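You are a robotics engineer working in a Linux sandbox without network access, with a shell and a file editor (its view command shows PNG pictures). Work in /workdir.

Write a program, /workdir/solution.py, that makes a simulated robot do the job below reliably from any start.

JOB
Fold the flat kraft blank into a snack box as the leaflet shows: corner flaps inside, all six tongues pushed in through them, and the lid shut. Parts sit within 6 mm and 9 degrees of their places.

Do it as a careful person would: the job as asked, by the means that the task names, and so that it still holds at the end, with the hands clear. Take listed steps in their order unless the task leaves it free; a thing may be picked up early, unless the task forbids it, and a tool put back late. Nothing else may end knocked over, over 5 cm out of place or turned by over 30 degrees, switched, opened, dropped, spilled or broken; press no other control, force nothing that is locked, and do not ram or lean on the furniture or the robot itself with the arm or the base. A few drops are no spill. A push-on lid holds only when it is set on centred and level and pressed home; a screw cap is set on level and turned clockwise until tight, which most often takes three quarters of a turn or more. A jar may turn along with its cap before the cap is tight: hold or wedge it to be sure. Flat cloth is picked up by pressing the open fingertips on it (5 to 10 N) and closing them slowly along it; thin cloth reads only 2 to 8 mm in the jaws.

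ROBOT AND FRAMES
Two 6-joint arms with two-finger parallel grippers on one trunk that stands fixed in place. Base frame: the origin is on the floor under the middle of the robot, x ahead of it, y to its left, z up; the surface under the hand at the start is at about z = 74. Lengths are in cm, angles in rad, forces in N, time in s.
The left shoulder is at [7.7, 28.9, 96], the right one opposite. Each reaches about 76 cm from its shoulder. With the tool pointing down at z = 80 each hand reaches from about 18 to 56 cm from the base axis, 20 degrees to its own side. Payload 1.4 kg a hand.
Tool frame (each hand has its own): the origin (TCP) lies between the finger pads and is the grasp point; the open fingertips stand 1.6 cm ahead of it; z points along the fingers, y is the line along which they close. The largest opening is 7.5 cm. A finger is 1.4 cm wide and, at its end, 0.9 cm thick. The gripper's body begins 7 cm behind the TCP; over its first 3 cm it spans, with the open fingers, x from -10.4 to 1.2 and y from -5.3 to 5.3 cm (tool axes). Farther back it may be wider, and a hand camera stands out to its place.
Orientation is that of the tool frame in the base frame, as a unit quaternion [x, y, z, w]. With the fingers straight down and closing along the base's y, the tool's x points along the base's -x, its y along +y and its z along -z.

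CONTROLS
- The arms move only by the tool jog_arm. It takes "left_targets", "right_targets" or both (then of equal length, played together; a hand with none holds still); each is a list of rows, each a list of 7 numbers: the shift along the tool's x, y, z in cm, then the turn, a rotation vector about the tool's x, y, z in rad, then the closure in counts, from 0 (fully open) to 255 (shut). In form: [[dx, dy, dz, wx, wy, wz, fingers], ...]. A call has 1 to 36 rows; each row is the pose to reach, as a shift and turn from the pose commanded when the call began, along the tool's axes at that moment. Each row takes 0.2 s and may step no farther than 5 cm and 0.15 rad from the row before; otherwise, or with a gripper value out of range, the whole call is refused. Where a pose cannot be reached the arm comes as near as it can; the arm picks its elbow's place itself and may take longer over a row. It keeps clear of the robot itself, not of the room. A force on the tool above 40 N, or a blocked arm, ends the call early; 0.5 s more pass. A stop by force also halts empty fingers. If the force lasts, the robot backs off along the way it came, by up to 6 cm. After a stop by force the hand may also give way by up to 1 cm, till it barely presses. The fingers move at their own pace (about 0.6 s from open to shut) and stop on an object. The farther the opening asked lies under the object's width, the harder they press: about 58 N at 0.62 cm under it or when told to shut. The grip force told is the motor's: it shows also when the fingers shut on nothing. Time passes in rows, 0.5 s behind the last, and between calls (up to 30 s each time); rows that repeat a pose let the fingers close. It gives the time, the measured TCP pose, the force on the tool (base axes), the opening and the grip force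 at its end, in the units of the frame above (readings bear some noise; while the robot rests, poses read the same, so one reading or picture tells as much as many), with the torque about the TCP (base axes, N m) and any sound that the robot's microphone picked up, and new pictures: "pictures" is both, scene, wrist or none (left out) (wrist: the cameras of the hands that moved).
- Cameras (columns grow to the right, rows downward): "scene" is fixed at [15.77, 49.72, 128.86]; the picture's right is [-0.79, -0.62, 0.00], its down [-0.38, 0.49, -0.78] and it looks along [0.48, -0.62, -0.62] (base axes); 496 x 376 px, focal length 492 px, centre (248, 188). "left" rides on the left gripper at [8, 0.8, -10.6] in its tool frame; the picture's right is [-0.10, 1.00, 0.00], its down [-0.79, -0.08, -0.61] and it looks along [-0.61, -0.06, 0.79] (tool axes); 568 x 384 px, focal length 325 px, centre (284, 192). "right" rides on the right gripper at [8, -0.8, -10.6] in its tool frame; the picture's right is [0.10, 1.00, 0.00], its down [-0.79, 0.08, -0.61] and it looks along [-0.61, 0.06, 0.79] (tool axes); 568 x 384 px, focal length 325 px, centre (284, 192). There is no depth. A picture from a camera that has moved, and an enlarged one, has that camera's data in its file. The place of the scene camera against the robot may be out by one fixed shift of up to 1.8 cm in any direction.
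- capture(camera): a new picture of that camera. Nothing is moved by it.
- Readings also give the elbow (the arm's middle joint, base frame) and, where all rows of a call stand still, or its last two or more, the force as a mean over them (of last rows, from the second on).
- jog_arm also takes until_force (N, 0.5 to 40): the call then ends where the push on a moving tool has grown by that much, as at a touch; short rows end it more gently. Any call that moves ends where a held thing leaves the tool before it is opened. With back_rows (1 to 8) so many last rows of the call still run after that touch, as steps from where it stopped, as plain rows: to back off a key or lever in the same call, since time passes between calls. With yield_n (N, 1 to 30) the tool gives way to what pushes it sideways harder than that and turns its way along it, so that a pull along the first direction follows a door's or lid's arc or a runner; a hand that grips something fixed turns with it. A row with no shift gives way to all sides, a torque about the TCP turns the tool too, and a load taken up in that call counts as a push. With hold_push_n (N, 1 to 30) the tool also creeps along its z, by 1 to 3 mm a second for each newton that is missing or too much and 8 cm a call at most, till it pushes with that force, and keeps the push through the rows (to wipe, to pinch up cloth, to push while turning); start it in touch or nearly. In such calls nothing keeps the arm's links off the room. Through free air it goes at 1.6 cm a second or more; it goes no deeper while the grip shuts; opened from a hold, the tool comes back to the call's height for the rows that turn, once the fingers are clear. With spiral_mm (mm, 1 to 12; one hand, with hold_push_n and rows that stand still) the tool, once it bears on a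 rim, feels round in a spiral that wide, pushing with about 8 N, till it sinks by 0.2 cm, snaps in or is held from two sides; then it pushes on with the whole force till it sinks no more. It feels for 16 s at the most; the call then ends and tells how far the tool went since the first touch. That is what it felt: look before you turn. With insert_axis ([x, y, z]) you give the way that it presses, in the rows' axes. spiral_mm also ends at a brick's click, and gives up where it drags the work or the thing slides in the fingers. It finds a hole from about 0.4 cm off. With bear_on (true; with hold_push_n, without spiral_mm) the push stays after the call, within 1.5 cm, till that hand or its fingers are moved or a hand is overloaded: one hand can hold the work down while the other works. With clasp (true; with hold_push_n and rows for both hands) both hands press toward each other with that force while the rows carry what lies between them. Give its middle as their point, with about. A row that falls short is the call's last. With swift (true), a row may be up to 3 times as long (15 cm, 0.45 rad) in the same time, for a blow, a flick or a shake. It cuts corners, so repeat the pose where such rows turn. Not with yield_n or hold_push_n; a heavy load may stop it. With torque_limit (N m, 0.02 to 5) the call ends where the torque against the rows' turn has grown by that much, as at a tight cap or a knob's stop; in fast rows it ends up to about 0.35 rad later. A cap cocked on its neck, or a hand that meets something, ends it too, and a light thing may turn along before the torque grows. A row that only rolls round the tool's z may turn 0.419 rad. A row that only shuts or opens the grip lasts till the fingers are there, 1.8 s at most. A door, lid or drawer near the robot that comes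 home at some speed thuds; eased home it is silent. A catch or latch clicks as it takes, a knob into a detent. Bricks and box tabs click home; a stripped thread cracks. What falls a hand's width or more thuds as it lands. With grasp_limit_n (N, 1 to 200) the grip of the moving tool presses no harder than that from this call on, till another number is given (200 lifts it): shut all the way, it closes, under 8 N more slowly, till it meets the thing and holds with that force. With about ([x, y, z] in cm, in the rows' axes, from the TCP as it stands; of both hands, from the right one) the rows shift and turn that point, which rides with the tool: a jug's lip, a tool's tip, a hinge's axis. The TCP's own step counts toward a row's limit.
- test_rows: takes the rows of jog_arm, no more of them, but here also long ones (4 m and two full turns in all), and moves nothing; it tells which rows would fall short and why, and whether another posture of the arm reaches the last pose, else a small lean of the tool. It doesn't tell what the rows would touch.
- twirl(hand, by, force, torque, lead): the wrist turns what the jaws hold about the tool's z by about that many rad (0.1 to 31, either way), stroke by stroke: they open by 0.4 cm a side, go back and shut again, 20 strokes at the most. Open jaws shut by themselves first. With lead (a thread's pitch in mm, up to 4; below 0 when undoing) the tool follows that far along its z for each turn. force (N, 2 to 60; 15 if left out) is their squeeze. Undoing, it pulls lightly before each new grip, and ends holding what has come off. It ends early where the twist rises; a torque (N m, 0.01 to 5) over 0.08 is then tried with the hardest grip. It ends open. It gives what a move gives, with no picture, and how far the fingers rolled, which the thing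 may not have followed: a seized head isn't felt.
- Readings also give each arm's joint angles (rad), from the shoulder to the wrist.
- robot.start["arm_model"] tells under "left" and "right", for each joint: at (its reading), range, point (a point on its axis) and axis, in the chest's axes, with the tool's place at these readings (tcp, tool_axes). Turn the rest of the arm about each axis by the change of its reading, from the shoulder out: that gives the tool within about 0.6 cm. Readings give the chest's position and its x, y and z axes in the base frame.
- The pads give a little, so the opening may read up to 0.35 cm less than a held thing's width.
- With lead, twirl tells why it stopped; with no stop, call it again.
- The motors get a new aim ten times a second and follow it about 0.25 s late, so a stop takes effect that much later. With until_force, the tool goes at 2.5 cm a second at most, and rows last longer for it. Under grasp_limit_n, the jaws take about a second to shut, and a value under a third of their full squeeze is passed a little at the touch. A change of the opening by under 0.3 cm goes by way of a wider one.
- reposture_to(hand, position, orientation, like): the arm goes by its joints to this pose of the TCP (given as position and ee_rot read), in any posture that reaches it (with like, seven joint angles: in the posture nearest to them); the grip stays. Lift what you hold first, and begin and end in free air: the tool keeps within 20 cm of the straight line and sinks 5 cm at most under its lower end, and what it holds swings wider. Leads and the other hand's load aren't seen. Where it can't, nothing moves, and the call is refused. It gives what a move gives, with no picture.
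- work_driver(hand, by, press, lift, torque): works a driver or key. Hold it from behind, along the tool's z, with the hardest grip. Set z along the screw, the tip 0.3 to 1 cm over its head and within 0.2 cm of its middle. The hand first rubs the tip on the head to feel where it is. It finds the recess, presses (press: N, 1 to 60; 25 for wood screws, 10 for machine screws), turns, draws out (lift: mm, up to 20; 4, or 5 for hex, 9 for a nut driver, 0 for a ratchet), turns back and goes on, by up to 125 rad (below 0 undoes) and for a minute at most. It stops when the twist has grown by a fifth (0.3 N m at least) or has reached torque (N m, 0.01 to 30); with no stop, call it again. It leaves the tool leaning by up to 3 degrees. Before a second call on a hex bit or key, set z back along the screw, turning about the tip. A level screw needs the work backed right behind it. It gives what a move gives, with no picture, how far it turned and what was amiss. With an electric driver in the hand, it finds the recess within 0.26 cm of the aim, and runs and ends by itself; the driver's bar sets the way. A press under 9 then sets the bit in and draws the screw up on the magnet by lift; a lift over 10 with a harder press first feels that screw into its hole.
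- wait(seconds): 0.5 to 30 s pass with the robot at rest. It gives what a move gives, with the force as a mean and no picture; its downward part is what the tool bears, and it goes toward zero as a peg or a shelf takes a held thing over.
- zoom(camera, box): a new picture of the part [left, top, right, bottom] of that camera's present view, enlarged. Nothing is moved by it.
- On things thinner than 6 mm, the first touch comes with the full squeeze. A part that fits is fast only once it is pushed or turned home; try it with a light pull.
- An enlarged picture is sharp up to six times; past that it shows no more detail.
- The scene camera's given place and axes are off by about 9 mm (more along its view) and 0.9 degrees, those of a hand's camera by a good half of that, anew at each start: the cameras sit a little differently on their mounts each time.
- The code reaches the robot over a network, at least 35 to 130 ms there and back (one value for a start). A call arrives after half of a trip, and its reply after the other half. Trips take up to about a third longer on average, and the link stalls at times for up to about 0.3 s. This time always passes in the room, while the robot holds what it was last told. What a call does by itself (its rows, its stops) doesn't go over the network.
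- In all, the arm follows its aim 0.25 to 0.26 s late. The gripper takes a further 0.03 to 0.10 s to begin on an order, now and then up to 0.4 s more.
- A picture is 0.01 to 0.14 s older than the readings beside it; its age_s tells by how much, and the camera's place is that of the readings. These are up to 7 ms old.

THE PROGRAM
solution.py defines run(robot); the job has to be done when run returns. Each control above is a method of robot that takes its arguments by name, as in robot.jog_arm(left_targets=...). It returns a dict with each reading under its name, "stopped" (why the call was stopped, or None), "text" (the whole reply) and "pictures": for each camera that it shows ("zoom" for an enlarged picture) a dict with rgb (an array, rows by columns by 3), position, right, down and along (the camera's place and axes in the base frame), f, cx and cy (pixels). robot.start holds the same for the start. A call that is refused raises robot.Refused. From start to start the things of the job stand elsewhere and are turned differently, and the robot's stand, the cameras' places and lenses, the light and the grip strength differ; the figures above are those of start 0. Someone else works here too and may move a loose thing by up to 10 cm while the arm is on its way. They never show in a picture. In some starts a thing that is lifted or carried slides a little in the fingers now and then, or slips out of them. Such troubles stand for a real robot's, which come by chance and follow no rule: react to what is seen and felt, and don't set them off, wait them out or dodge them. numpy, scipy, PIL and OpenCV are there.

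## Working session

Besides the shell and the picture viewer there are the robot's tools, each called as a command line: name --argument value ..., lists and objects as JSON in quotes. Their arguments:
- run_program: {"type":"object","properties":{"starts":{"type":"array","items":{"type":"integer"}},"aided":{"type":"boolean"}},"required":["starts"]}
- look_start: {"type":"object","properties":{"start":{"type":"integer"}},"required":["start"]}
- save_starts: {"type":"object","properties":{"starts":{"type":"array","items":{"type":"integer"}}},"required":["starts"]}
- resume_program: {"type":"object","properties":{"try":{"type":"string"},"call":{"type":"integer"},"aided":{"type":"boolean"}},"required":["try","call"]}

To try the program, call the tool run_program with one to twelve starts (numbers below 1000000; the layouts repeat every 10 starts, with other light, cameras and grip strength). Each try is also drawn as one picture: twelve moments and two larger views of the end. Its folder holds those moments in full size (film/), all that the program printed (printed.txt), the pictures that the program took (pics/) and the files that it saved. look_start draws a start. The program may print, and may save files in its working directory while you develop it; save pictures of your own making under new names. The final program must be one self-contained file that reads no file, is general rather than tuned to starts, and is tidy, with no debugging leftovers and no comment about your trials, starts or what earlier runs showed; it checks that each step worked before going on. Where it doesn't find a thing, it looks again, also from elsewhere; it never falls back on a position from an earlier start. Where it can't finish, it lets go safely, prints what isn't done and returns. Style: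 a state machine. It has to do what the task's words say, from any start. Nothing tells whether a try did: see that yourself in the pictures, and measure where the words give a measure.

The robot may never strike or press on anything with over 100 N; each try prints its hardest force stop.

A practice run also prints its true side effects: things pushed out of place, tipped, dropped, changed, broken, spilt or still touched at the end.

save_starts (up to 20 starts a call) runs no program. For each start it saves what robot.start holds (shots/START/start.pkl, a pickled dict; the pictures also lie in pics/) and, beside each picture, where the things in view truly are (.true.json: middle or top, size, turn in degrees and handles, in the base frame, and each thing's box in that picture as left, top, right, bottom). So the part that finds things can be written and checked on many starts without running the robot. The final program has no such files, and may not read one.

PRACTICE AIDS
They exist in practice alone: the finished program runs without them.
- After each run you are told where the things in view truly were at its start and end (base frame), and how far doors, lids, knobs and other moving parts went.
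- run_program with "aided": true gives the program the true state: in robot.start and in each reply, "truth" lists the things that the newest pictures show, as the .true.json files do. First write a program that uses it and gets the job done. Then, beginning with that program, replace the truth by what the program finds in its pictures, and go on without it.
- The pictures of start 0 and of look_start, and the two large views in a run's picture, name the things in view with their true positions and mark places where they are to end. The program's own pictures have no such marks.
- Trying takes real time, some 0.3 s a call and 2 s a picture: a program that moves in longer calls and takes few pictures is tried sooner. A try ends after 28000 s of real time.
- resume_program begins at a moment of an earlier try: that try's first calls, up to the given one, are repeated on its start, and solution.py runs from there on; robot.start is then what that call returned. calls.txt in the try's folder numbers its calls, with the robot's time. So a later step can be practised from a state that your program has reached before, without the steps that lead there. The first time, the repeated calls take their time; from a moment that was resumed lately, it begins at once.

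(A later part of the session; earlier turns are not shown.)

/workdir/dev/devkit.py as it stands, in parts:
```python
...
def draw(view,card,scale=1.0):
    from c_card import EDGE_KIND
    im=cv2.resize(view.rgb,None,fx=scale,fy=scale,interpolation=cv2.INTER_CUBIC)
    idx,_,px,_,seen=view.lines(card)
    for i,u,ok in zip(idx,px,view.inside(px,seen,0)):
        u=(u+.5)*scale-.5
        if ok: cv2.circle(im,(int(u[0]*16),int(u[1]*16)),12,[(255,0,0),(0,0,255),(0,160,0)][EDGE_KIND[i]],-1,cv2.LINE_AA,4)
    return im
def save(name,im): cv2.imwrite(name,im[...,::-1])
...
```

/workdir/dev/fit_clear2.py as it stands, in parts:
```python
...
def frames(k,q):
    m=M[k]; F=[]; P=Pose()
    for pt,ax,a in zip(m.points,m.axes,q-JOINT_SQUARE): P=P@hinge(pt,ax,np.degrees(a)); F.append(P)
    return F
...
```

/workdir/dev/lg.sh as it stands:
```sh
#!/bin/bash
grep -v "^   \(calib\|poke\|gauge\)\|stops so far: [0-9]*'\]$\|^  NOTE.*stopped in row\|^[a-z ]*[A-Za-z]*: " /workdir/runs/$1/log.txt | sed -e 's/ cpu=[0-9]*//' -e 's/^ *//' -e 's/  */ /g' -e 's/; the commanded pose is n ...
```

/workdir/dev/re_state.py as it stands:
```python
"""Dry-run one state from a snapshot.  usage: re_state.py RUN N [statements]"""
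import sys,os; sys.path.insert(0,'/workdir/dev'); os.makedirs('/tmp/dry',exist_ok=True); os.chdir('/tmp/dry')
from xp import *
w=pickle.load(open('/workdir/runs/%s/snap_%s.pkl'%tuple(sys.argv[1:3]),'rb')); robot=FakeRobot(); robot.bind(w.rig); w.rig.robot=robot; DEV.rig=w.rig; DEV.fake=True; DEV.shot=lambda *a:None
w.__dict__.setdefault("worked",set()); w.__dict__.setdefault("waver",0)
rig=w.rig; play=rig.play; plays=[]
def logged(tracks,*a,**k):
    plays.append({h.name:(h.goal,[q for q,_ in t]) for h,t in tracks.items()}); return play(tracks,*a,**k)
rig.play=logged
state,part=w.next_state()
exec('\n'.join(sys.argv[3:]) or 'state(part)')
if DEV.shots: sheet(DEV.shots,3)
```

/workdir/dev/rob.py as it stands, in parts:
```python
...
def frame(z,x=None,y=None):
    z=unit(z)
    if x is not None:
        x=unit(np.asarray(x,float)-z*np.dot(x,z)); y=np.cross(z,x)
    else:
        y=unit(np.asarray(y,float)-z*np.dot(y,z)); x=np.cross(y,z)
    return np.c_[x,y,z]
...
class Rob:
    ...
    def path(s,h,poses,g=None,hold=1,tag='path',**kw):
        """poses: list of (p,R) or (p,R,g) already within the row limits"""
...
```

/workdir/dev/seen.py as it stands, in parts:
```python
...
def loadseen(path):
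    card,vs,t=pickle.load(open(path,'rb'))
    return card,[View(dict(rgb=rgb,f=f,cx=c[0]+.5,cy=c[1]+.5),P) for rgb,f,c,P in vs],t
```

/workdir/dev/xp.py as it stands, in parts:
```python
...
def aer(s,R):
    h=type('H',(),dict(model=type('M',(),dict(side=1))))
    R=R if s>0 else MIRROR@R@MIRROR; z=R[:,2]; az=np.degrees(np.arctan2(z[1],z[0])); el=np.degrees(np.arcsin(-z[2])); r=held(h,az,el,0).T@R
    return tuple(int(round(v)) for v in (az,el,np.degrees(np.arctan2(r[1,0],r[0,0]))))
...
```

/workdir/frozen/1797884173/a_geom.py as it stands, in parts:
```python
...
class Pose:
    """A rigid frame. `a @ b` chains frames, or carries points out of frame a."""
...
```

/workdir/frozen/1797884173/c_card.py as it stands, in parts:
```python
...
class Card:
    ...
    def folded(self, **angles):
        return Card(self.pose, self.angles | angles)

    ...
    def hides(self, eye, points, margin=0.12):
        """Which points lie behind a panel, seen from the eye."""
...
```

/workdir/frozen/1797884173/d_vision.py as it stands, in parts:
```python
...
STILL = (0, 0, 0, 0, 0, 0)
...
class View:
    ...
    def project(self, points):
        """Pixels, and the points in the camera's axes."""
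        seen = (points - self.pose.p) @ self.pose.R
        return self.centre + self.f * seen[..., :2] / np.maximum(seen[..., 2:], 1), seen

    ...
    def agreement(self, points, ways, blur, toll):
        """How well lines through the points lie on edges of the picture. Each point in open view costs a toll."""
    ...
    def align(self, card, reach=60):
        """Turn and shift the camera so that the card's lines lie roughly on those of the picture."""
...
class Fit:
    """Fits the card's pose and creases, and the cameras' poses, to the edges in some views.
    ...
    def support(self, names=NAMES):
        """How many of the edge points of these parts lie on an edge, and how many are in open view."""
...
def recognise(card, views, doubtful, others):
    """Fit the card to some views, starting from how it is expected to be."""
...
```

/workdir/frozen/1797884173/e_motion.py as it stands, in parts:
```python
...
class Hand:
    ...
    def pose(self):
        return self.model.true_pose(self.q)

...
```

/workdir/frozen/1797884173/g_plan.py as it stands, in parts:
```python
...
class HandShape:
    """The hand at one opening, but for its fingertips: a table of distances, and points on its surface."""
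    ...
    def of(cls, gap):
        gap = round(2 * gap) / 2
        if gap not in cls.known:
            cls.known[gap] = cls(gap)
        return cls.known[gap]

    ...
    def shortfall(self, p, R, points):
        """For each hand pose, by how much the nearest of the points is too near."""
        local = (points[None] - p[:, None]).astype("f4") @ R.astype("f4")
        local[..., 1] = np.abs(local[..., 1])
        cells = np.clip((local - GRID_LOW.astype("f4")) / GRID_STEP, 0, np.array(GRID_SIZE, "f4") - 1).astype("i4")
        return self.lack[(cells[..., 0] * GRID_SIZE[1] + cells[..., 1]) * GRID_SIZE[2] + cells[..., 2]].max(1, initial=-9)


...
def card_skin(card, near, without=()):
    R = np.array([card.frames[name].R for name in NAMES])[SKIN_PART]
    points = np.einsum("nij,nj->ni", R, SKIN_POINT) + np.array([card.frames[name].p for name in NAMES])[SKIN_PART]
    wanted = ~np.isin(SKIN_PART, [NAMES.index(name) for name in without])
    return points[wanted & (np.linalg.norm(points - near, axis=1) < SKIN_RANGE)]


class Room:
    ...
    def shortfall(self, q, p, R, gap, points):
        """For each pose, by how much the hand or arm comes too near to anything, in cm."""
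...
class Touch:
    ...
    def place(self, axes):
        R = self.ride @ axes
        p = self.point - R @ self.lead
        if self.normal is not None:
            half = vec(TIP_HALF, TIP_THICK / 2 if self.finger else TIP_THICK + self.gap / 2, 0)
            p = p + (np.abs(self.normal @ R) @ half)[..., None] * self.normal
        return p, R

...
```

```bash
cd /workdir; for s in 33 35; do echo "== $s"; awk '/^STATE.*set_skirt/{f=1} /^STATE.*stand_up/{f=0} f' runs/076_start$s/log.txt | grep -v "stops so far\|edge\|begun\|risen\|poke [0245]\|^push lid\|   gauge" | sed 's/ t=[0-9]*//; s/ cpu=[0-9]*//; s/  */ /g' | cut -c1-200 | head -70; done
```

```text
== 33
STATE 556 set_skirt skirtR
 SEEN 584 (1103, 1319) [63.1 8.7] 88.9 frontflapL=85(90) fronttongueL=63(42) frontflapR=88(90)
STATE 584 set_skirt skirtL
 SEEN 612 (1061, 1248) [63.1 8.8] 89.0 frontflapL=85(90) fronttongueL=63(42)
STATE 612 set_lid_flap lidflapR
 SEEN 640 (1031, 1213) [63.2 8.8] 89.1 lip=5 frontflapL=85(90) lidflapL=1 fronttongueL=63(42) frontflapR=91 lidflapR=97
STATE 640 set_lid_flap lidflapL
 SEEN 668 (1056, 1259) [63.2 8.8] 89.2 frontflapL=85(90) fronttongueL=63(42)
STATE 668 push_lid_tongue lidtongueR
 taken lip=35.5 lidflapL=95.7 lidflapR=96.4 skirtL=85.0 skirtR=89.5 box=[58.0, 8.3] 89 t78 
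 sight (201, 265) [-0.15 0.26 0.12] 88.1 92.8
 poke 69 [-0.15 -0.06 0.22] [-0.12 -0.03 -0.46]
 poked lip=91.7 skirtR=91.1 lidtongueR=73.1 lidflapR=104.6 gap=7.51 off=[-0.15 -0.06 0.22]
 SEEN 715 (881, 1066) [63.1 8.5] 89.1 lip=83 frontflapL=84(90) fronttongueL=63(42) lidtongueR=38(41)
 GAUGE lidtongueR -1.5 40.8
STATE 719 push_lid_tongue lidtongueR
 taken lip=90.8 lidflapL=95.7 lidflapR=95.6 skirtL=85.0 skirtR=85.9 box=[57.3, 7.8] 88 t88 
 sight (186, 237) [-0.25 0.08 0.11] 85.3 91.5
 poke 69 [-0.29 -0.07 0.19] [-0.07 0.02 -0.28]
 poked lip=91.7 skirtR=91.0 lidtongueR=77.1 lidflapR=98.3 gap=7.49 off=[-0.29 -0.07 0.19]
 SEEN 756 (878, 1070) [63.2 8.4] 88.8 lip=84 frontflapL=84(90) fronttongueL=63(42) lidflapR=92 lidtongueR=38(42)
 GAUGE lidtongueR -1.5 41.5
STATE 760 push_lid_tongue lidtongueR
 taken lip=90.7 lidflapL=95.7 lidflapR=91.0 skirtL=84.9 skirtR=84.0 box=[57.5, 7.8] 88 t88 
 sight (198, 270) [-0.35 0.05 0.16] 84.3 91.8
 poke 69 [-0.15 -0.08 0.18] [ 0.06 0.17 -0.19]
 poked lip=91.6 skirtR=91.0 lidtongueR=72.9 lidflapR=98.3 gap=7.5 off=[-0.15 -0.08 0.18]
 SEEN 797 (913, 1104) [63.4 8.2] 88.3 lip=84 frontflapL=84(90) fronttongueL=63(42) skirtR=84 fronttongueR=67(50) lidtongueR=38(43)
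 GAUGE lidtongueR -1.5 43.0
STATE 801 push_lid_tongue lidtongueR
 taken lip=90.6 lidflapL=95.6 lidflapR=93.0 skirtL=84.9 skirtR=82.2 box=[57.6, 7.6] 87 t88 
 sight (195, 261) [-0.34 0.09 0.11] 81.8 91.6
 poke 69 [-0.14 -0.09 0.18] [ 0.01 -0.07 -0.12]
 poked lip=91.3 skirtR=91.0 lidtongueR=80.9 lidflapR=99.9 gap=7.51 off=[-0.14 -0.09 0.18]
 SEEN 840 (831, 982) [63.6 8.1] 87.7 lip=84 frontflapL=85(90) fronttongueL=63(43) skirtR=86 lidflapR=95 fronttongueR=67(50) lidtongueR=38(46)
 GAUGE lidtongueR -1.5 46.2
STATE 844 push_lid_tongue lidtongueR
 taken lip=90.7 lidflapL=95.6 lidflapR=95.1 skirtL=84.8 skirtR=84.0 box=[57.9, 7.5] 87 t88 
 sight (197, 253) [-0.3 0.13 0.12] 83.6 91.1
 poke 69 [-0.21 -0.13 0.13] [ 0.08 0.08 -0.3 ]
 poked lip=91.5 skirtR=91.1 lidtongueR=78.8 lidflapR=106.7 gap=7.48 off=[-0.21 -0.13 0.13]
 SEEN 880 (878, 1056) [63.8 7.8] 87.1 lip=83 frontflapL=84(90) fronttongueL=63(43) fronttongueR=67(50) lidtongueR=38(43)
 GAUGE lidtongueR -1.5 43.1
STATE 884 push_lid_tongue lidtongueR
 taken lip=90.4 lidflapL=95.5 lidflapR=91.3 skirtL=84.8 skirtR=84.1 box=[58.0, 7.3] 86 t88 
 sight (197, 252) [-0.31 0.08 0.14] 85.2 92.0
 poke 69 [-0.18 -0.05 0.2 ] [ 0. 0.13 -0.18]
 poked lip=91.7 skirtR=90.9 lidtongueR=77.5 lidflapR=97.7 gap=7.51 off=[-0.18 -0.05 0.2 ]
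 SEEN 924 (811, 988) [64. 7.6] 86.7 lip=87(83) frontflapL=84(90) fronttongueL=63(43) lidflapR=89(94) fronttongueR=67(50) lidtongueR=38(45)
 GAUGE lidtongueR 8.5 45.4
STATE 929 push_lid_tongue lidtongueR
 taken lip=90.7 lidflapL=95.5 lidflapR=94.0 skirtL=84.8 skirtR=82.7 box=[58.3, 7.2] 86 t88 
 sight (210, 280) [-0.35 -0.01 0.13] 84.1 91.3
 poke 69 [-0.28 -0.14 0.19] [ 0.04 0.09 -0.28]
 poked lip=91.7 skirtR=91.0 lidtongueR=81.3 lidflapR=100.8 gap=7.54 off=[-0.28 -0.14 0.19]
 SEEN 967 (908, 1073) [64.1 7.5] 86.3 lip=84 frontflapL=84(90) fronttongueL=63(43) skirtR=92 lidflapR=91(96) fronttongueR=67(50) lidtongueR=38(48)
 GAUGE lidtongueR -1.5 48.0
STATE 971 set_skirt skirtR
 choose L (-2, 45, 2) 1.3/0.4
 SEEN 993 (875, 1052) [64.2 7.4] 86.2 frontflapL=84(90) fronttongueL=63(43) skirtR=88(86) fronttongueR=67(50) lidtongueR=-1(51)
STATE 993 push_lid_tongue lidtongueR
 taken lip=90.4 lidflapL=95.5 lidflapR=92.2 skirtL=84.7 skirtR=85.5 box=[58.4, 7.0] 85 t88 
 sight (176, 297) [-0. 0.08 -0.08] 82.0 90.6
TROUBLE 1009 the card is not where it was < push_lid_tongue poke sight
STATE 1015 look_again 
 SEEN 1024 (792, 934) [64.3 7.3] 85.8 lip=83 frontflapL=88 backflapL=43(89) fronttongueL=63(43) backflapR=92(90) fronttongueR=67(50) lidtongueR=-1(48)
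STATE 1024 push_lid_tongue lidtongueR
 taken lip=90.1 lidflapL=95.5 lidflapR=91.6 skirtL=84.7 skirtR=84.6 box=[58.7, 6.9] 85 t88 
 sight (193, 274) [-0.48 0.09 0.09] 85.0 93.5
 poke 69 [-0.25 -0.05 0.26] [ 0.12 0.21 -0.19]
== 35
STATE 501 set_skirt skirtR
 SEEN 529 (1066, 1326) [64. -3.6] 87.1 frontflapL=83(90) backflapL=91? skirtL=4(12) fronttongueL=66(45) backtongueL=67(69) frontflapR=86(90) backflapR=93(90)
STATE 529 set_skirt skirtL
 SEEN 557 (1053, 1288) [64.1 -3.6] 87.4 frontflapL=83(90) fronttongueL=66(45) backtongueL=67(69) frontflapR=86(90) backflapR=93(90)
STATE 557 set_lid_flap lidflapR
 SEEN 585 (1030, 1263) [64.1 -3.5] 87.5 lip=6 frontflapL=83(90) fronttongueL=66(45) backtongueL=67(69) frontflapR=87(90) backflapR=94(90) lidflapR=98(94)
STATE 585 set_lid_flap lidflapL
 SEEN 613 (1019, 1282) [64.1 -3.5] 87.5 frontflapL=83(90) fronttongueL=66(45) backtongueL=67(69) frontflapR=87(90) backflapR=94(90) lidflapR=95
STATE 613 push_lid_tongue lidtongueR
 NOTE 621 stopped in row 1 (right hand): the held thing left the tool; the commanded pose is now the measured one ['stopped in row 1 (right hand): the held thing left the tool; the commanded pose is n
TROUBLE 621 a move ended early: stopped in row 1 (right hand): the held thing left the tool; the commanded pose is now the measured one < push_lid_tongue hold_lip pinch grip play
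STATE 629 look_again 
 SEEN 638 (965, 1173) [64.5 -2.9] 92.9 lip=17 frontflapL=83(90) backflapL=92(90) skirtL=79 lidflapL=81? fronttongueL=66(45) backtongueL=67(69) frontflapR=87(90) backflapR=92(90) fronttongueR=65(39)
STATE 638 set_skirt skirtL
 SEEN 665 (1091, 1339) [64.5 -2.9] 92.7 lip=4 frontflapL=84(90) fronttongueL=66(45) backtongueL=67(70) frontflapR=87(90) backflapR=89 fronttongueR=65(39)
STATE 665 set_lid_flap lidflapL
 SEEN 692 (973, 1218) [64.4 -2.9] 92.5 lip=6 frontflapL=83(90) lidflapL=97(98) fronttongueL=66(45) backtongueL=67(70) frontflapR=86(90) backflapR=91(90) skirtR=89(87) fronttongueR=65(39)
STATE 692 push_lid_tongue lidtongueR
 taken lip=12.2 lidflapL=104.3 lidflapR=93.4 skirtL=87.3 skirtR=83.8 box=[58.0, -4.5] 90 t88 
 NOTE 703 stopped in row 1 (right hand): the held thing left the tool; the commanded pose is now the measured one ['stopped in row 1 (right hand): the held thing left the tool; the commanded pose is n
TROUBLE 703 a move ended early: stopped in row 1 (right hand): the held thing left the tool; the commanded pose is now the measured one < push_lid_tongue hold_lip let_go grip play
STATE 711 look_again 
 SEEN 719 (937, 1111) [65.6 -3.8] 92.7 lip=11 frontflapL=80(90) backtongueL=67(70) frontflapR=101(90) backflapR=93(90) skirtR=75 fronttongueR=65(39)
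STATE 719 set_skirt skirtR
 SEEN 747 (1069, 1323) [65.6 -3.6] 92.8 frontflapL=83(90) backflapL=87(89) fronttongueL=66(45) backtongueL=67(70) frontflapR=92(90) backflapR=89 skirtR=90(87) fronttongueR=65(40)
STATE 747 push_lid_tongue lidtongueR
 choose R (-61, 33, 49) 1.2/0.4
 NOTE 755 stopped in row 2 (right hand): the held thing left the tool; the commanded pose is now the measured one ['stopped in row 2 (right hand): the held thing left the tool; the commanded pose is n
TROUBLE 755 a move ended early: stopped in row 2 (right hand): the held thing left the tool; the commanded pose is now the measured one < push_lid_tongue hold_lip pinch grip play
STATE 763 look_again 
 SEEN 771 (1108, 1319) [65.7 -3.2] 96.2 lip=18? frontflapL=85(90) backflapL=86(89) lidflapL=90 fronttongueL=66(45) backtongueL=67(70) frontflapR=89 fronttongueR=65(40)
STATE 771 push_lid_tongue lidtongueR
 taken lip=49.7 lidflapL=90.3 lidflapR=93.1 skirtL=86.9 skirtR=88.8 box=[60.6, -3.9] 96 t77 
 sight (416, 562) [ 0.19 -0.2 -0.12] 87.7 90.0
 poke 69 [-0.04 0.03 0.17] [-0.02 -0.05 -0.28]
 poked lip=90.3 skirtR=91.2 lidtongueR=76.0 lidflapR=110.0 gap=7.48 off=[-0.04 0.03 0.17]
 SEEN 816 (921, 1141) [65.7 -3.1] 96.4 lip=84 frontflapL=86(90) fronttongueL=66(45) skirtR=91 fronttongueR=65(40) lidtongueR=38(46)
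 GAUGE lidtongueR 42.5 45.6
STATE 820 push_lid_tongue lidtongueL
 taken lip=90.4 lidflapL=90.3 lidflapR=93.1 skirtL=86.9 skirtR=89.7 box=[59.8, -3.8] 96 t88 
 sight (549, 728) [-0.3 0.08 0.07] 86.1 90.0
 poke 69 [-0.12 0.14 0.07] [ 0.04 0.06 -0.23]
 poked lip=91.7 skirtL=90.9 lidtongueL=78.6 lidflapL=93.2 gap=7.48 off=[-0.12 0.14 0.07]
 SEEN 858 (868, 1089) [66.1 -2.9] 96.7 lip=84 frontflapL=85(90) skirtL=88 lidflapL=90(94) fronttongueL=66(45) backtongueL=67(70) lidtongueL=38(45) fronttongueR=65(40)
 GAUGE lidtongueL 35.5 45.3
```

```bash
cd /workdir; cat > /tmp/t2.py <<'EOF'
import g_plan as G
old=Job.pinch_stroke
def ps(w,hand,cards,name,along=0.,depth=1.,gap=2.5,beside=None,**k):
    st,ax=old(w,hand,cards,name,along,depth,gap,beside,**k)
    if name=='lip':
        import xp; print('lip axes',xp.aer(hand.model.side,st[0].ride@ax))
        for g in (5.5,4.5,3.5,2,0):
            t=st[0]; p,R=t.place(ax[None]); pts=G.card_skin(t.card,p[0],t.without); sh=G.HandShape.of(g)
            l=[sh.shortfall(p,R,pts[k:k+1])[0] for k in range(len(pts))]; k=int(np.argmax(l))
            print('  gap',g,'%.1f'%l[k],np.round(t.card.frames['lid'].inv()@pts[k],1),np.round(Pose(p[0],R[0]).inv()@pts[k],1))
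    return st,ax
Job.pinch_stroke=ps
EOF
for a in "076_start35 613" "076_start35 747" "076_start30 778" "076_start33 668"; do python3 dev/re_state.py $a "exec(open('/tmp/t2.py').read())" 2>&1 | grep -A5 "lip axes" | head -6; done; ls runs/076_start33/zoom_lid*; cat dev/ev_gauge.py
```

```text
runs/076_start33/zoom_lidtongueR_1066.pkl
runs/076_start33/zoom_lidtongueR_719.pkl
runs/076_start33/zoom_lidtongueR_760.pkl
runs/076_start33/zoom_lidtongueR_801.pkl
runs/076_start33/zoom_lidtongueR_844.pkl
runs/076_start33/zoom_lidtongueR_884.pkl
runs/076_start33/zoom_lidtongueR_929.pkl
runs/076_start33/zoom_lidtongueR_971.pkl
"""Evaluate gauge_tongue on stored zooms. usage: ev_gauge.py GLOB [stmts]"""
import sys; sys.path.insert(0,'/workdir/dev')
from xp import *; from seen import loadseen
import d_vision,re
opts={}; DEV.note=lambda *a:None
exec('\n'.join(sys.argv[2:]))
res={}
for f in sorted(glob.glob('/workdir/runs/'+sys.argv[1])):
    card,views,t=loadseen(f); n=re.search(r'zoom_(\w+)_\d+',f)[1]
    o=dict(free=('skirt'+n[-1],'lidflap'+n[-1],'lip'),most=75) if 'lid' in n else {}
    if n in t: res.setdefault(n,[]).append((f.split('start')[1][:2],t[n],gauge_tongue(card,n,views[0],**o|opts)-1.5))
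for n,v in res.items(): print(n,*[f'{s}:{a:.0f}{b-a:+.0f}' for s,a,b in v])
```

```bash
cd /workdir; cat dev/re_state.py; python3 dev/re_state.py 076_start35 613 "exec(open('/tmp/t2.py').read())" 2>&1 | tail -5; cat dev/seen.py | head -20; sed -n 1,58p src/d_vision.py
```

```text
"""Dry-run one state from a snapshot.  usage: re_state.py RUN N [statements]"""
import sys,os; sys.path.insert(0,'/workdir/dev'); os.makedirs('/tmp/dry',exist_ok=True); os.chdir('/tmp/dry')
from xp import *
w=pickle.load(open('/workdir/runs/%s/snap_%s.pkl'%tuple(sys.argv[1:3]),'rb')); robot=FakeRobot(); robot.bind(w.rig); w.rig.robot=robot; DEV.rig=w.rig; DEV.fake=True; DEV.shot=lambda *a:None
w.__dict__.setdefault("worked",set()); w.__dict__.setdefault("waver",0)
rig=w.rig; play=rig.play; plays=[]
def logged(tracks,*a,**k):
    plays.append({h.name:(h.goal,[q for q,_ in t]) for h,t in tracks.items()}); return play(tracks,*a,**k)
rig.play=logged
state,part=w.next_state()
exec('\n'.join(sys.argv[3:]) or 'state(part)')
if DEV.shots: sheet(DEV.shots,3)
from xp import *
def loadseen(path):
    card,vs,t=pickle.load(open(path,'rb'))
    return card,[View(dict(rgb=rgb,f=f,cx=c[0]+.5,cy=c[1]+.5),P) for rgb,f,c,P in vs],t
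from c_card import *  # DEV

# ---------------------------------------------------------------- seeing

STILL = (0, 0, 0, 0, 0, 0)
DARK = 80  # The robot is darker than this, and grey where shaded card is brown.


def stated_pose(picture):
    u, _, v = np.linalg.svd(np.c_[picture["right"], picture["down"], picture["along"]])
    return Pose(picture["position"], u @ v)


class View:
    """A picture and the pose of its camera."""

    def __init__(self, picture, pose):
        self.rgb, self.pose, self.prior = picture["rgb"], pose, pose
        self.f, self.centre = picture["f"], vec(picture["cx"], picture["cy"]) - 0.5
        self.size = vec(*self.rgb.shape[1::-1])
        self.tone = np.log(self.rgb.astype("f4") + 12)
        smooth = cv2.blur(self.rgb, (3, 3)).astype("f4")
        robot = (smooth.max(2) < DARK) & (smooth[..., 0] < 1.35 * smooth[..., 2] + 3)
        self.dark = cv2.dilate(cv2.erode(robot.astype("u1"), np.ones((3, 3))), np.ones((9, 9))) > 0
        self.fields = {}

    def project(self, points):
        """Pixels, and the points in the camera's axes."""
        seen = (points - self.pose.p) @ self.pose.R
        return self.centre + self.f * seen[..., :2] / np.maximum(seen[..., 2:], 1), seen

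    def inside(self, pixels, seen, border=3):
        return np.all((pixels > border) & (pixels < self.size - 1 - border), -1) & (seen[..., 2] > 2)

    def lines(self, card):
        """Of the card's edge points that face this camera: number, place, pixel, direction, place in the camera."""
        points, ways = card.edge_points()
        index = np.flatnonzero(~card.hides(self.pose.p, points))
        pixels, seen = self.project(points[index])
        along = self.project(points[index] + 0.05 * ways[index])[0] - pixels
        return index, points[index], pixels, along / (np.linalg.norm(along, axis=1)[:, None] + 1e-9), seen

    def read(self, image, pixels):
        return cv2.remap(image, pixels[..., 0].astype("f4"), pixels[..., 1].astype("f4"),
                         cv2.INTER_LINEAR, borderMode=cv2.BORDER_REPLICATE)

    def edge_field(self, blur):
        """The direction of the edges at each pixel, as the cosine and sine of twice its angle."""
        if blur not in self.fields:
            smooth = cv2.GaussianBlur(self.tone, (0, 0), 1.2)
            gx, gy = cv2.Sobel(smooth, cv2.CV_32F, 1, 0) / 8, cv2.Sobel(smooth, cv2.CV_32F, 0, 1) / 8
            xx, yy, xy = (gx * gx).sum(2), (gy * gy).sum(2), (gx * gy).sum(2)
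            field = np.stack([yy - xx, -2 * xy], -1) / (xx + yy + 2e-4)[..., None]
            field[self.dark] = 0
            self.fields[blur] = cv2.GaussianBlur(field, (0, 0), blur) - cv2.GaussianBlur(field, (0, 0), 5 * blur)
        return self.fields[blur]

    def agreement(self, points, ways, blur, toll):
```

```bash
cd /workdir; for a in "076_start35 613" "076_start35 747" "076_start30 778" "076_start33 668"; do python3 dev/re_state.py $a "exec(open('/tmp/t2.py').read())" "state(part)" 2>&1 | grep -A5 "lip axes" | head -6; done; python3 dev/ev_gauge.py '076*/zoom_lid*pkl'; cat > /tmp/z.py <<'EOF'
import sys; sys.path.insert(0,'/workdir/dev')
from xp import *; from seen import loadseen
import devkit, cv2
ims=[]
for f in sys.argv[1:]:
    card,views,t=loadseen('/workdir/runs/'+f); n=f.split('zoom_')[1].split('_')[0]; v=views[0]
    v.align(card); fit=Fit(card,[v],STILL,dict.fromkeys(('skirt'+n[-1],'lidflap'+n[-1],'lip'),3),(0.3,0.3,0.3,1,1,1),(20,14,10,7,5))
    a=v.rgb.copy(); b=devkit.draw(fit.views[0],fit.card.folded(**{n:t[n]}),1)
    ims.append(np.vstack([a,b]))
devkit.save('/tmp/m.png',cv2.resize(np.hstack(ims),None,fx=0.8,fy=0.8))
EOF
python3 /tmp/z.py 076_start33/zoom_lidtongueR_719.pkl 076_start33/zoom_lidtongueR_844.pkl $(cd runs; ls 076_start30/zoom_lidtongueR*)
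```

```text
lip axes (-54, 32, 51)
  gap 5.5 -0.0 [-7.2 24.   4.6] [ 1.3 -3.6 -3.1]
  gap 4.5 -0.0 [-7.2 24.   4.6] [ 1.3 -3.6 -3.1]
  gap 3.5 -0.0 [-7.2 24.2  4.4] [ 1.3 -3.3 -3.1]
  gap 2 -0.0 [-7.2 24.6  3.9] [ 1.4 -2.7 -3.2]
  gap 0 -0.1 [-7.2 24.9  3.4] [ 1.4 -2.1 -3.2]
lip axes (-61, 33, 49)
  gap 5.5 0.2 [-7.  23.9  4.6] [ 1.2 -3.6 -3. ]
  gap 4.5 0.1 [-7.  23.9  4.6] [ 1.2 -3.6 -3. ]
  gap 3.5 0.1 [-7.  23.9  4.6] [ 1.2 -3.6 -3. ]
  gap 2 -0.0 [-7.1 24.4  3.9] [ 1.3 -2.7 -3.1]
  gap 0 -0.0 [-7.2 25.   3.2] [ 1.3 -1.8 -3.1]
lip axes (-40, 41, 60)
  gap 5.5 -0.9 [-7.1 24.   4.6] [ 2.1 -3.6 -2.7]
  gap 4.5 -0.9 [-7.1 24.2  4.4] [ 2.1 -3.3 -2.7]
  gap 3.5 -0.9 [-7.2 24.6  3.9] [ 2.1 -2.7 -2.7]
  gap 2 -0.9 [-7.2 25.1  3.2] [ 2.2 -1.8 -2.7]
  gap 0 -0.9 [-7.3 25.3  2.9] [ 2.2 -1.5 -2.7]
lip axes (-40, 41, 60)
  gap 5.5 -0.9 [-7.1 24.1  4.6] [ 2.  -3.6 -2.6]
  gap 4.5 -0.9 [-7.1 24.3  4.4] [ 2.  -3.3 -2.6]
  gap 3.5 -0.9 [-7.1 24.6  3.9] [ 2.1 -2.7 -2.7]
  gap 2 -0.9 [-7.2 25.1  3.2] [ 2.2 -1.8 -2.7]
  gap 0 -0.9 [-7.3 25.5  2.7] [ 2.2 -1.2 -2.7]
lidtongueL 30:54-10 35:45-10 36:42-8 37:42-3 39:44-5
lidtongueR 30:46-6 33:47-48 33:41-42 33:42-43 33:43-44 33:46-48 33:43-45 33:45-37 33:48-50 35:46-3 36:50-11 37:42-7 39:43-6
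```

View /tmp/m.png

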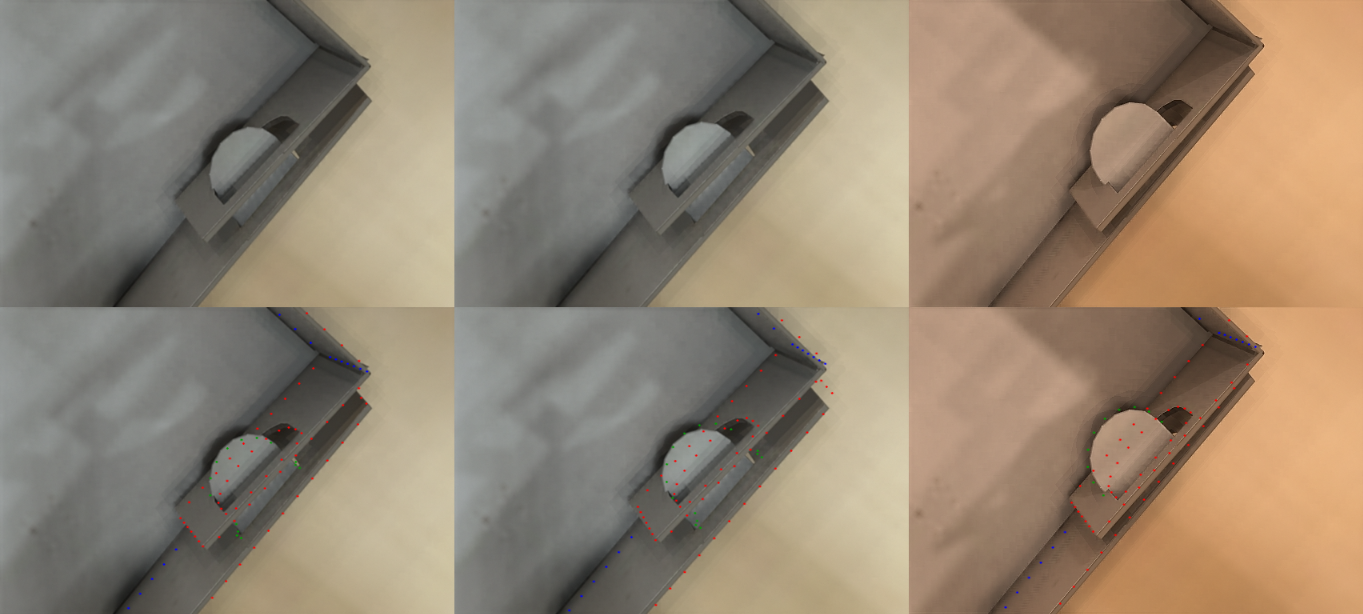

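```bash
cd /workdir; cat > /tmp/z2.py <<'EOF'
import sys; sys.path.insert(0,'/workdir/dev')
from xp import *; from seen import loadseen
import cv2,re
def curves(card,tongue,view,free,width,blur,toll):
    outline = np.pad(TONGUES[tongue], ((0, 0), (0, 1)))
    view=copy(view)
    rim = view.project(card.frames[PARTS[tongue][0]] @ outline)[0]
    if width: view.dark = view.dark | (cv2.polylines(np.zeros(view.dark.shape, "u1"), [rim.astype("i4")], True, 1, width) > 0)
    view.fields = {}
    ways = np.repeat(np.diff(outline, axis=0), 5, 0)
    points = np.repeat(outline[:-1], 5, 0) + ways * np.resize(np.arange(0.1, 1, 0.2), len(ways))[:, None]
    angles, scores = np.arange(10, 76,3), []
    for angle in angles:
        folded = card.folded(**{tongue: angle}); frame = folded.frames[tongue]
        shown = ~folded.hides(view.pose.p, frame @ points, 0)
        scores.append(view.agreement((frame @ points)[shown], ways[shown] @ frame.R.T, blur, toll))
    return angles,np.array(scores),shown.sum()
for f in sorted(glob.glob('/workdir/runs/07*/zoom_lid*pkl')):
    card,views,t=loadseen(f); n=re.search(r'zoom_(\w+)_\d+',f)[1]; v=views[0]
    if n not in t: continue
    free=('skirt'+n[-1],'lidflap'+n[-1],'lip'); v.align(card)
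    fit=Fit(card,[v],STILL,dict.fromkeys(free,3),(0.3,0.3,0.3,1,1,1),(20,14,10,7,5))
    out=[]
    for wd in (16,0):
        a,s,k=curves(fit.card,n,fit.views[0],free,wd,3,0.05); out.append('%d/%.1f'%(a[s.argmax()],s.max()))
    print(f.split('/')[3][:3],f.split('start')[1][:2],n[-1],'true %.0f'%t[n],*out,'dark %.2f'%v.dark.mean(),*['%.0f(%.0f)'%(fit.card.angles[k],t.get(k,0)) for k in free],fit.support())
EOF
python3 /tmp/z2.py
```

```text
073 26 L true 41 37/13.8 37/14.8 dark 0.00 86(86) 95(95) 84(83) (87, 98)
073 26 R true 48 40/12.6 40/14.5 dark 0.00 90(89) 93(94) 82(83) (73, 87)
076 30 L true 54 46/17.5 46/18.3 dark 0.01 91(91) 95(95) 82(83) (71, 87)
076 30 R true 46 40/12.8 40/13.9 dark 0.00 92(90) 95(94) 83(83) (60, 73)
076 33 R true 47 58/0.4 58/0.5 dark 0.12 90(90) 93(93) 83(83) (35, 56)
076 33 R true 41 43/1.6 43/1.8 dark 0.13 87(86) 96(96) 83(83) (34, 42)
076 33 R true 42 73/0.1 10/-0.4 dark 0.12 85(85) 92(92) 86(83) (37, 54)
076 33 R true 43 46/2.3 46/2.3 dark 0.12 84(83) 92(93) 85(83) (39, 51)
076 33 R true 46 58/1.6 58/1.5 dark 0.11 85(84) 95(96) 85(83) (41, 54)
076 33 R true 43 43/0.6 43/0.7 dark 0.13 86(85) 93(92) 84(83) (35, 50)
076 33 R true 45 10/5.0 10/2.6 dark 0.08 87(83) 88(94) 88(83) (53, 71)
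076 33 R true 48 16/2.1 16/1.4 dark 0.13 91(91) 91(96) 83(83) (32, 83)
076 35 L true 45 37/14.9 37/16.5 dark 0.00 88(89) 91(94) 83(83) (82, 96)
076 35 R true 46 73/6.8 73/7.6 dark 0.04 92(90) 92(93) 84(83) (64, 88)
076 36 L true 42 34/9.5 34/10.1 dark 0.00 87(88) 89(96) 83(84) (75, 91)
076 36 R true 50 40/9.9 40/11.3 dark 0.02 91(91) 94(96) 82(83) (66, 80)
076 37 L true 42 40/7.1 40/7.8 dark 0.05 91(91) 94(95) 83(83) (61, 75)
076 37 R true 42 37/13.3 37/15.1 dark 0.04 91(90) 94(94) 83(83) (66, 81)
076 39 L true 44 40/9.5 43/11.8 dark 0.04 85(84) 95(96) 83(83) (77, 86)
076 39 R true 43 40/8.4 49/9.2 dark 0.01 90(89) 94(94) 83(83) (64, 73)
```

```bash
cd /workdir; cat > /tmp/z3.py <<'EOF'
import sys; sys.path.insert(0,'/workdir/dev')
from xp import *; from seen import loadseen
import cv2,devkit
ims=[]
for f in sys.argv[1:]:
    card,views,t=loadseen('/workdir/runs/'+f)
    v=views[0]; a=v.rgb.copy(); b=a.copy(); b[v.dark]=(0.5*b[v.dark]+(0,110,0)).astype('u1'); ims.append(np.vstack([a,b]))
devkit.save('/tmp/m.png',cv2.resize(np.hstack(ims),None,fx=0.8,fy=0.8))
EOF
python3 /tmp/z3.py 076_start33/seen_840.pkl 076_start35/seen_816.pkl $(cd runs; ls 076_start38/seen_968.pkl)
```

```text
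(no output)
```

View /tmp/m.png

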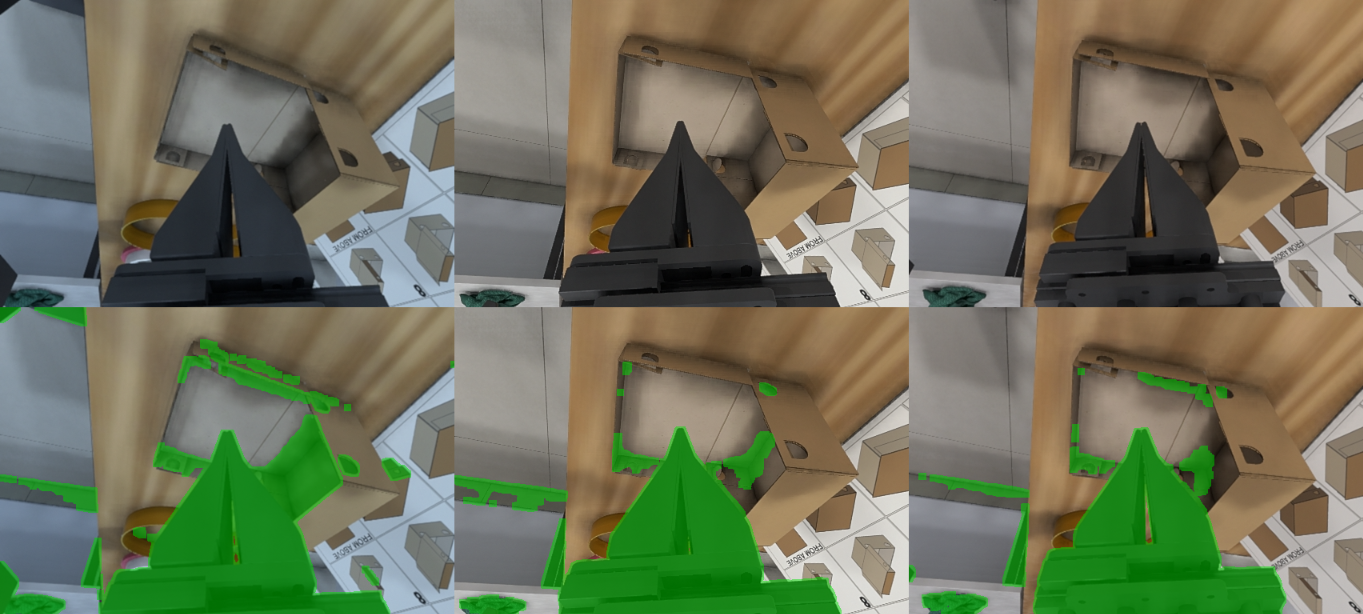

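```bash
cd /workdir; cat > /tmp/z4.py <<'EOF'
import sys; sys.path.insert(0,'/workdir/dev')
from xp import *; from seen import loadseen
import cv2,devkit,re
def mask(rgb,k,c,dark):
    s=cv2.blur(rgb,(3,3)).astype('f4'); warm=(s[...,0]+c)/(s[...,2]+c); ref=np.median(warm[-60:-10,240:330])
    robot=(s.max(2)<dark)&(warm<k*ref)
    return cv2.dilate(cv2.erode(robot.astype("u1"), np.ones((3, 3))), np.ones((9, 9))) > 0,ref,np.median(s[-60:-10,240:330].max(2))
ims=[]
for run in ['076_start%d'%k for k in (30,33,35,36,37,38,39)]:
    fs=sorted(glob.glob(f'/workdir/runs/{run}/seen_*.pkl'),key=lambda f:int(re.findall(r'(\d+)\.pkl',f)[0]))
    res=[]
    for f in fs[2::5]:
        card,views,t=loadseen(f); card=card.folded(**{k:v for k,v in t.items() if k in NAMES and k!='back'}); row=[]
        for k in (None,1.2,1.12):
            if k:
                for v in views: v.dark,ref,lev=mask(v.rgb,k,6,80); v.fields={}
            fit=recognise(card,views,(),()); row+=fit.support()
        res.append(row)
    r=np.sum(res,0); print(run,'ref %.2f lev %.0f'%(ref,lev),*['%d/%d=%.3f'%(a,b,a/b) for a,b in r.reshape(-1,2)])
for f in ('076_start33/seen_840.pkl','076_start35/seen_816.pkl','076_start30/seen_824.pkl'):
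    card,views,t=loadseen('/workdir/runs/'+f); col=[]
    for v in views:
        d=mask(v.rgb,1.12,6,80)[0]; b=v.rgb.copy(); b[d]=(0.5*b[d]+(0,110,0)).astype('u1'); col.append(b)
    ims.append(np.vstack(col))
devkit.save('/tmp/m.png',cv2.resize(np.hstack(ims),None,fx=0.7,fy=0.7))
EOF
python3 /tmp/z4.py
```

```text
076_start30 ref 1.10 lev 19 6144/6962=0.883 6190/7022=0.882 6179/7013=0.881
076_start33 ref 1.14 lev 40 6657/7733=0.861 7649/9003=0.850 7805/9265=0.842
076_start35 ref 1.08 lev 42 5018/6610=0.759 5106/6745=0.757 5118/6781=0.755
076_start36 ref 1.13 lev 26 6276/6858=0.915 6394/6979=0.916 6431/7020=0.916
076_start37 ref 1.00 lev 19 6140/6901=0.890 6454/7271=0.888 6519/7374=0.884
076_start38 ref 1.11 lev 30 9052/10538=0.859 9319/10868=0.857 9419/11045=0.853
076_start39 ref 1.00 lev 23 4927/5323=0.926 5277/5730=0.921 5296/5754=0.920
```

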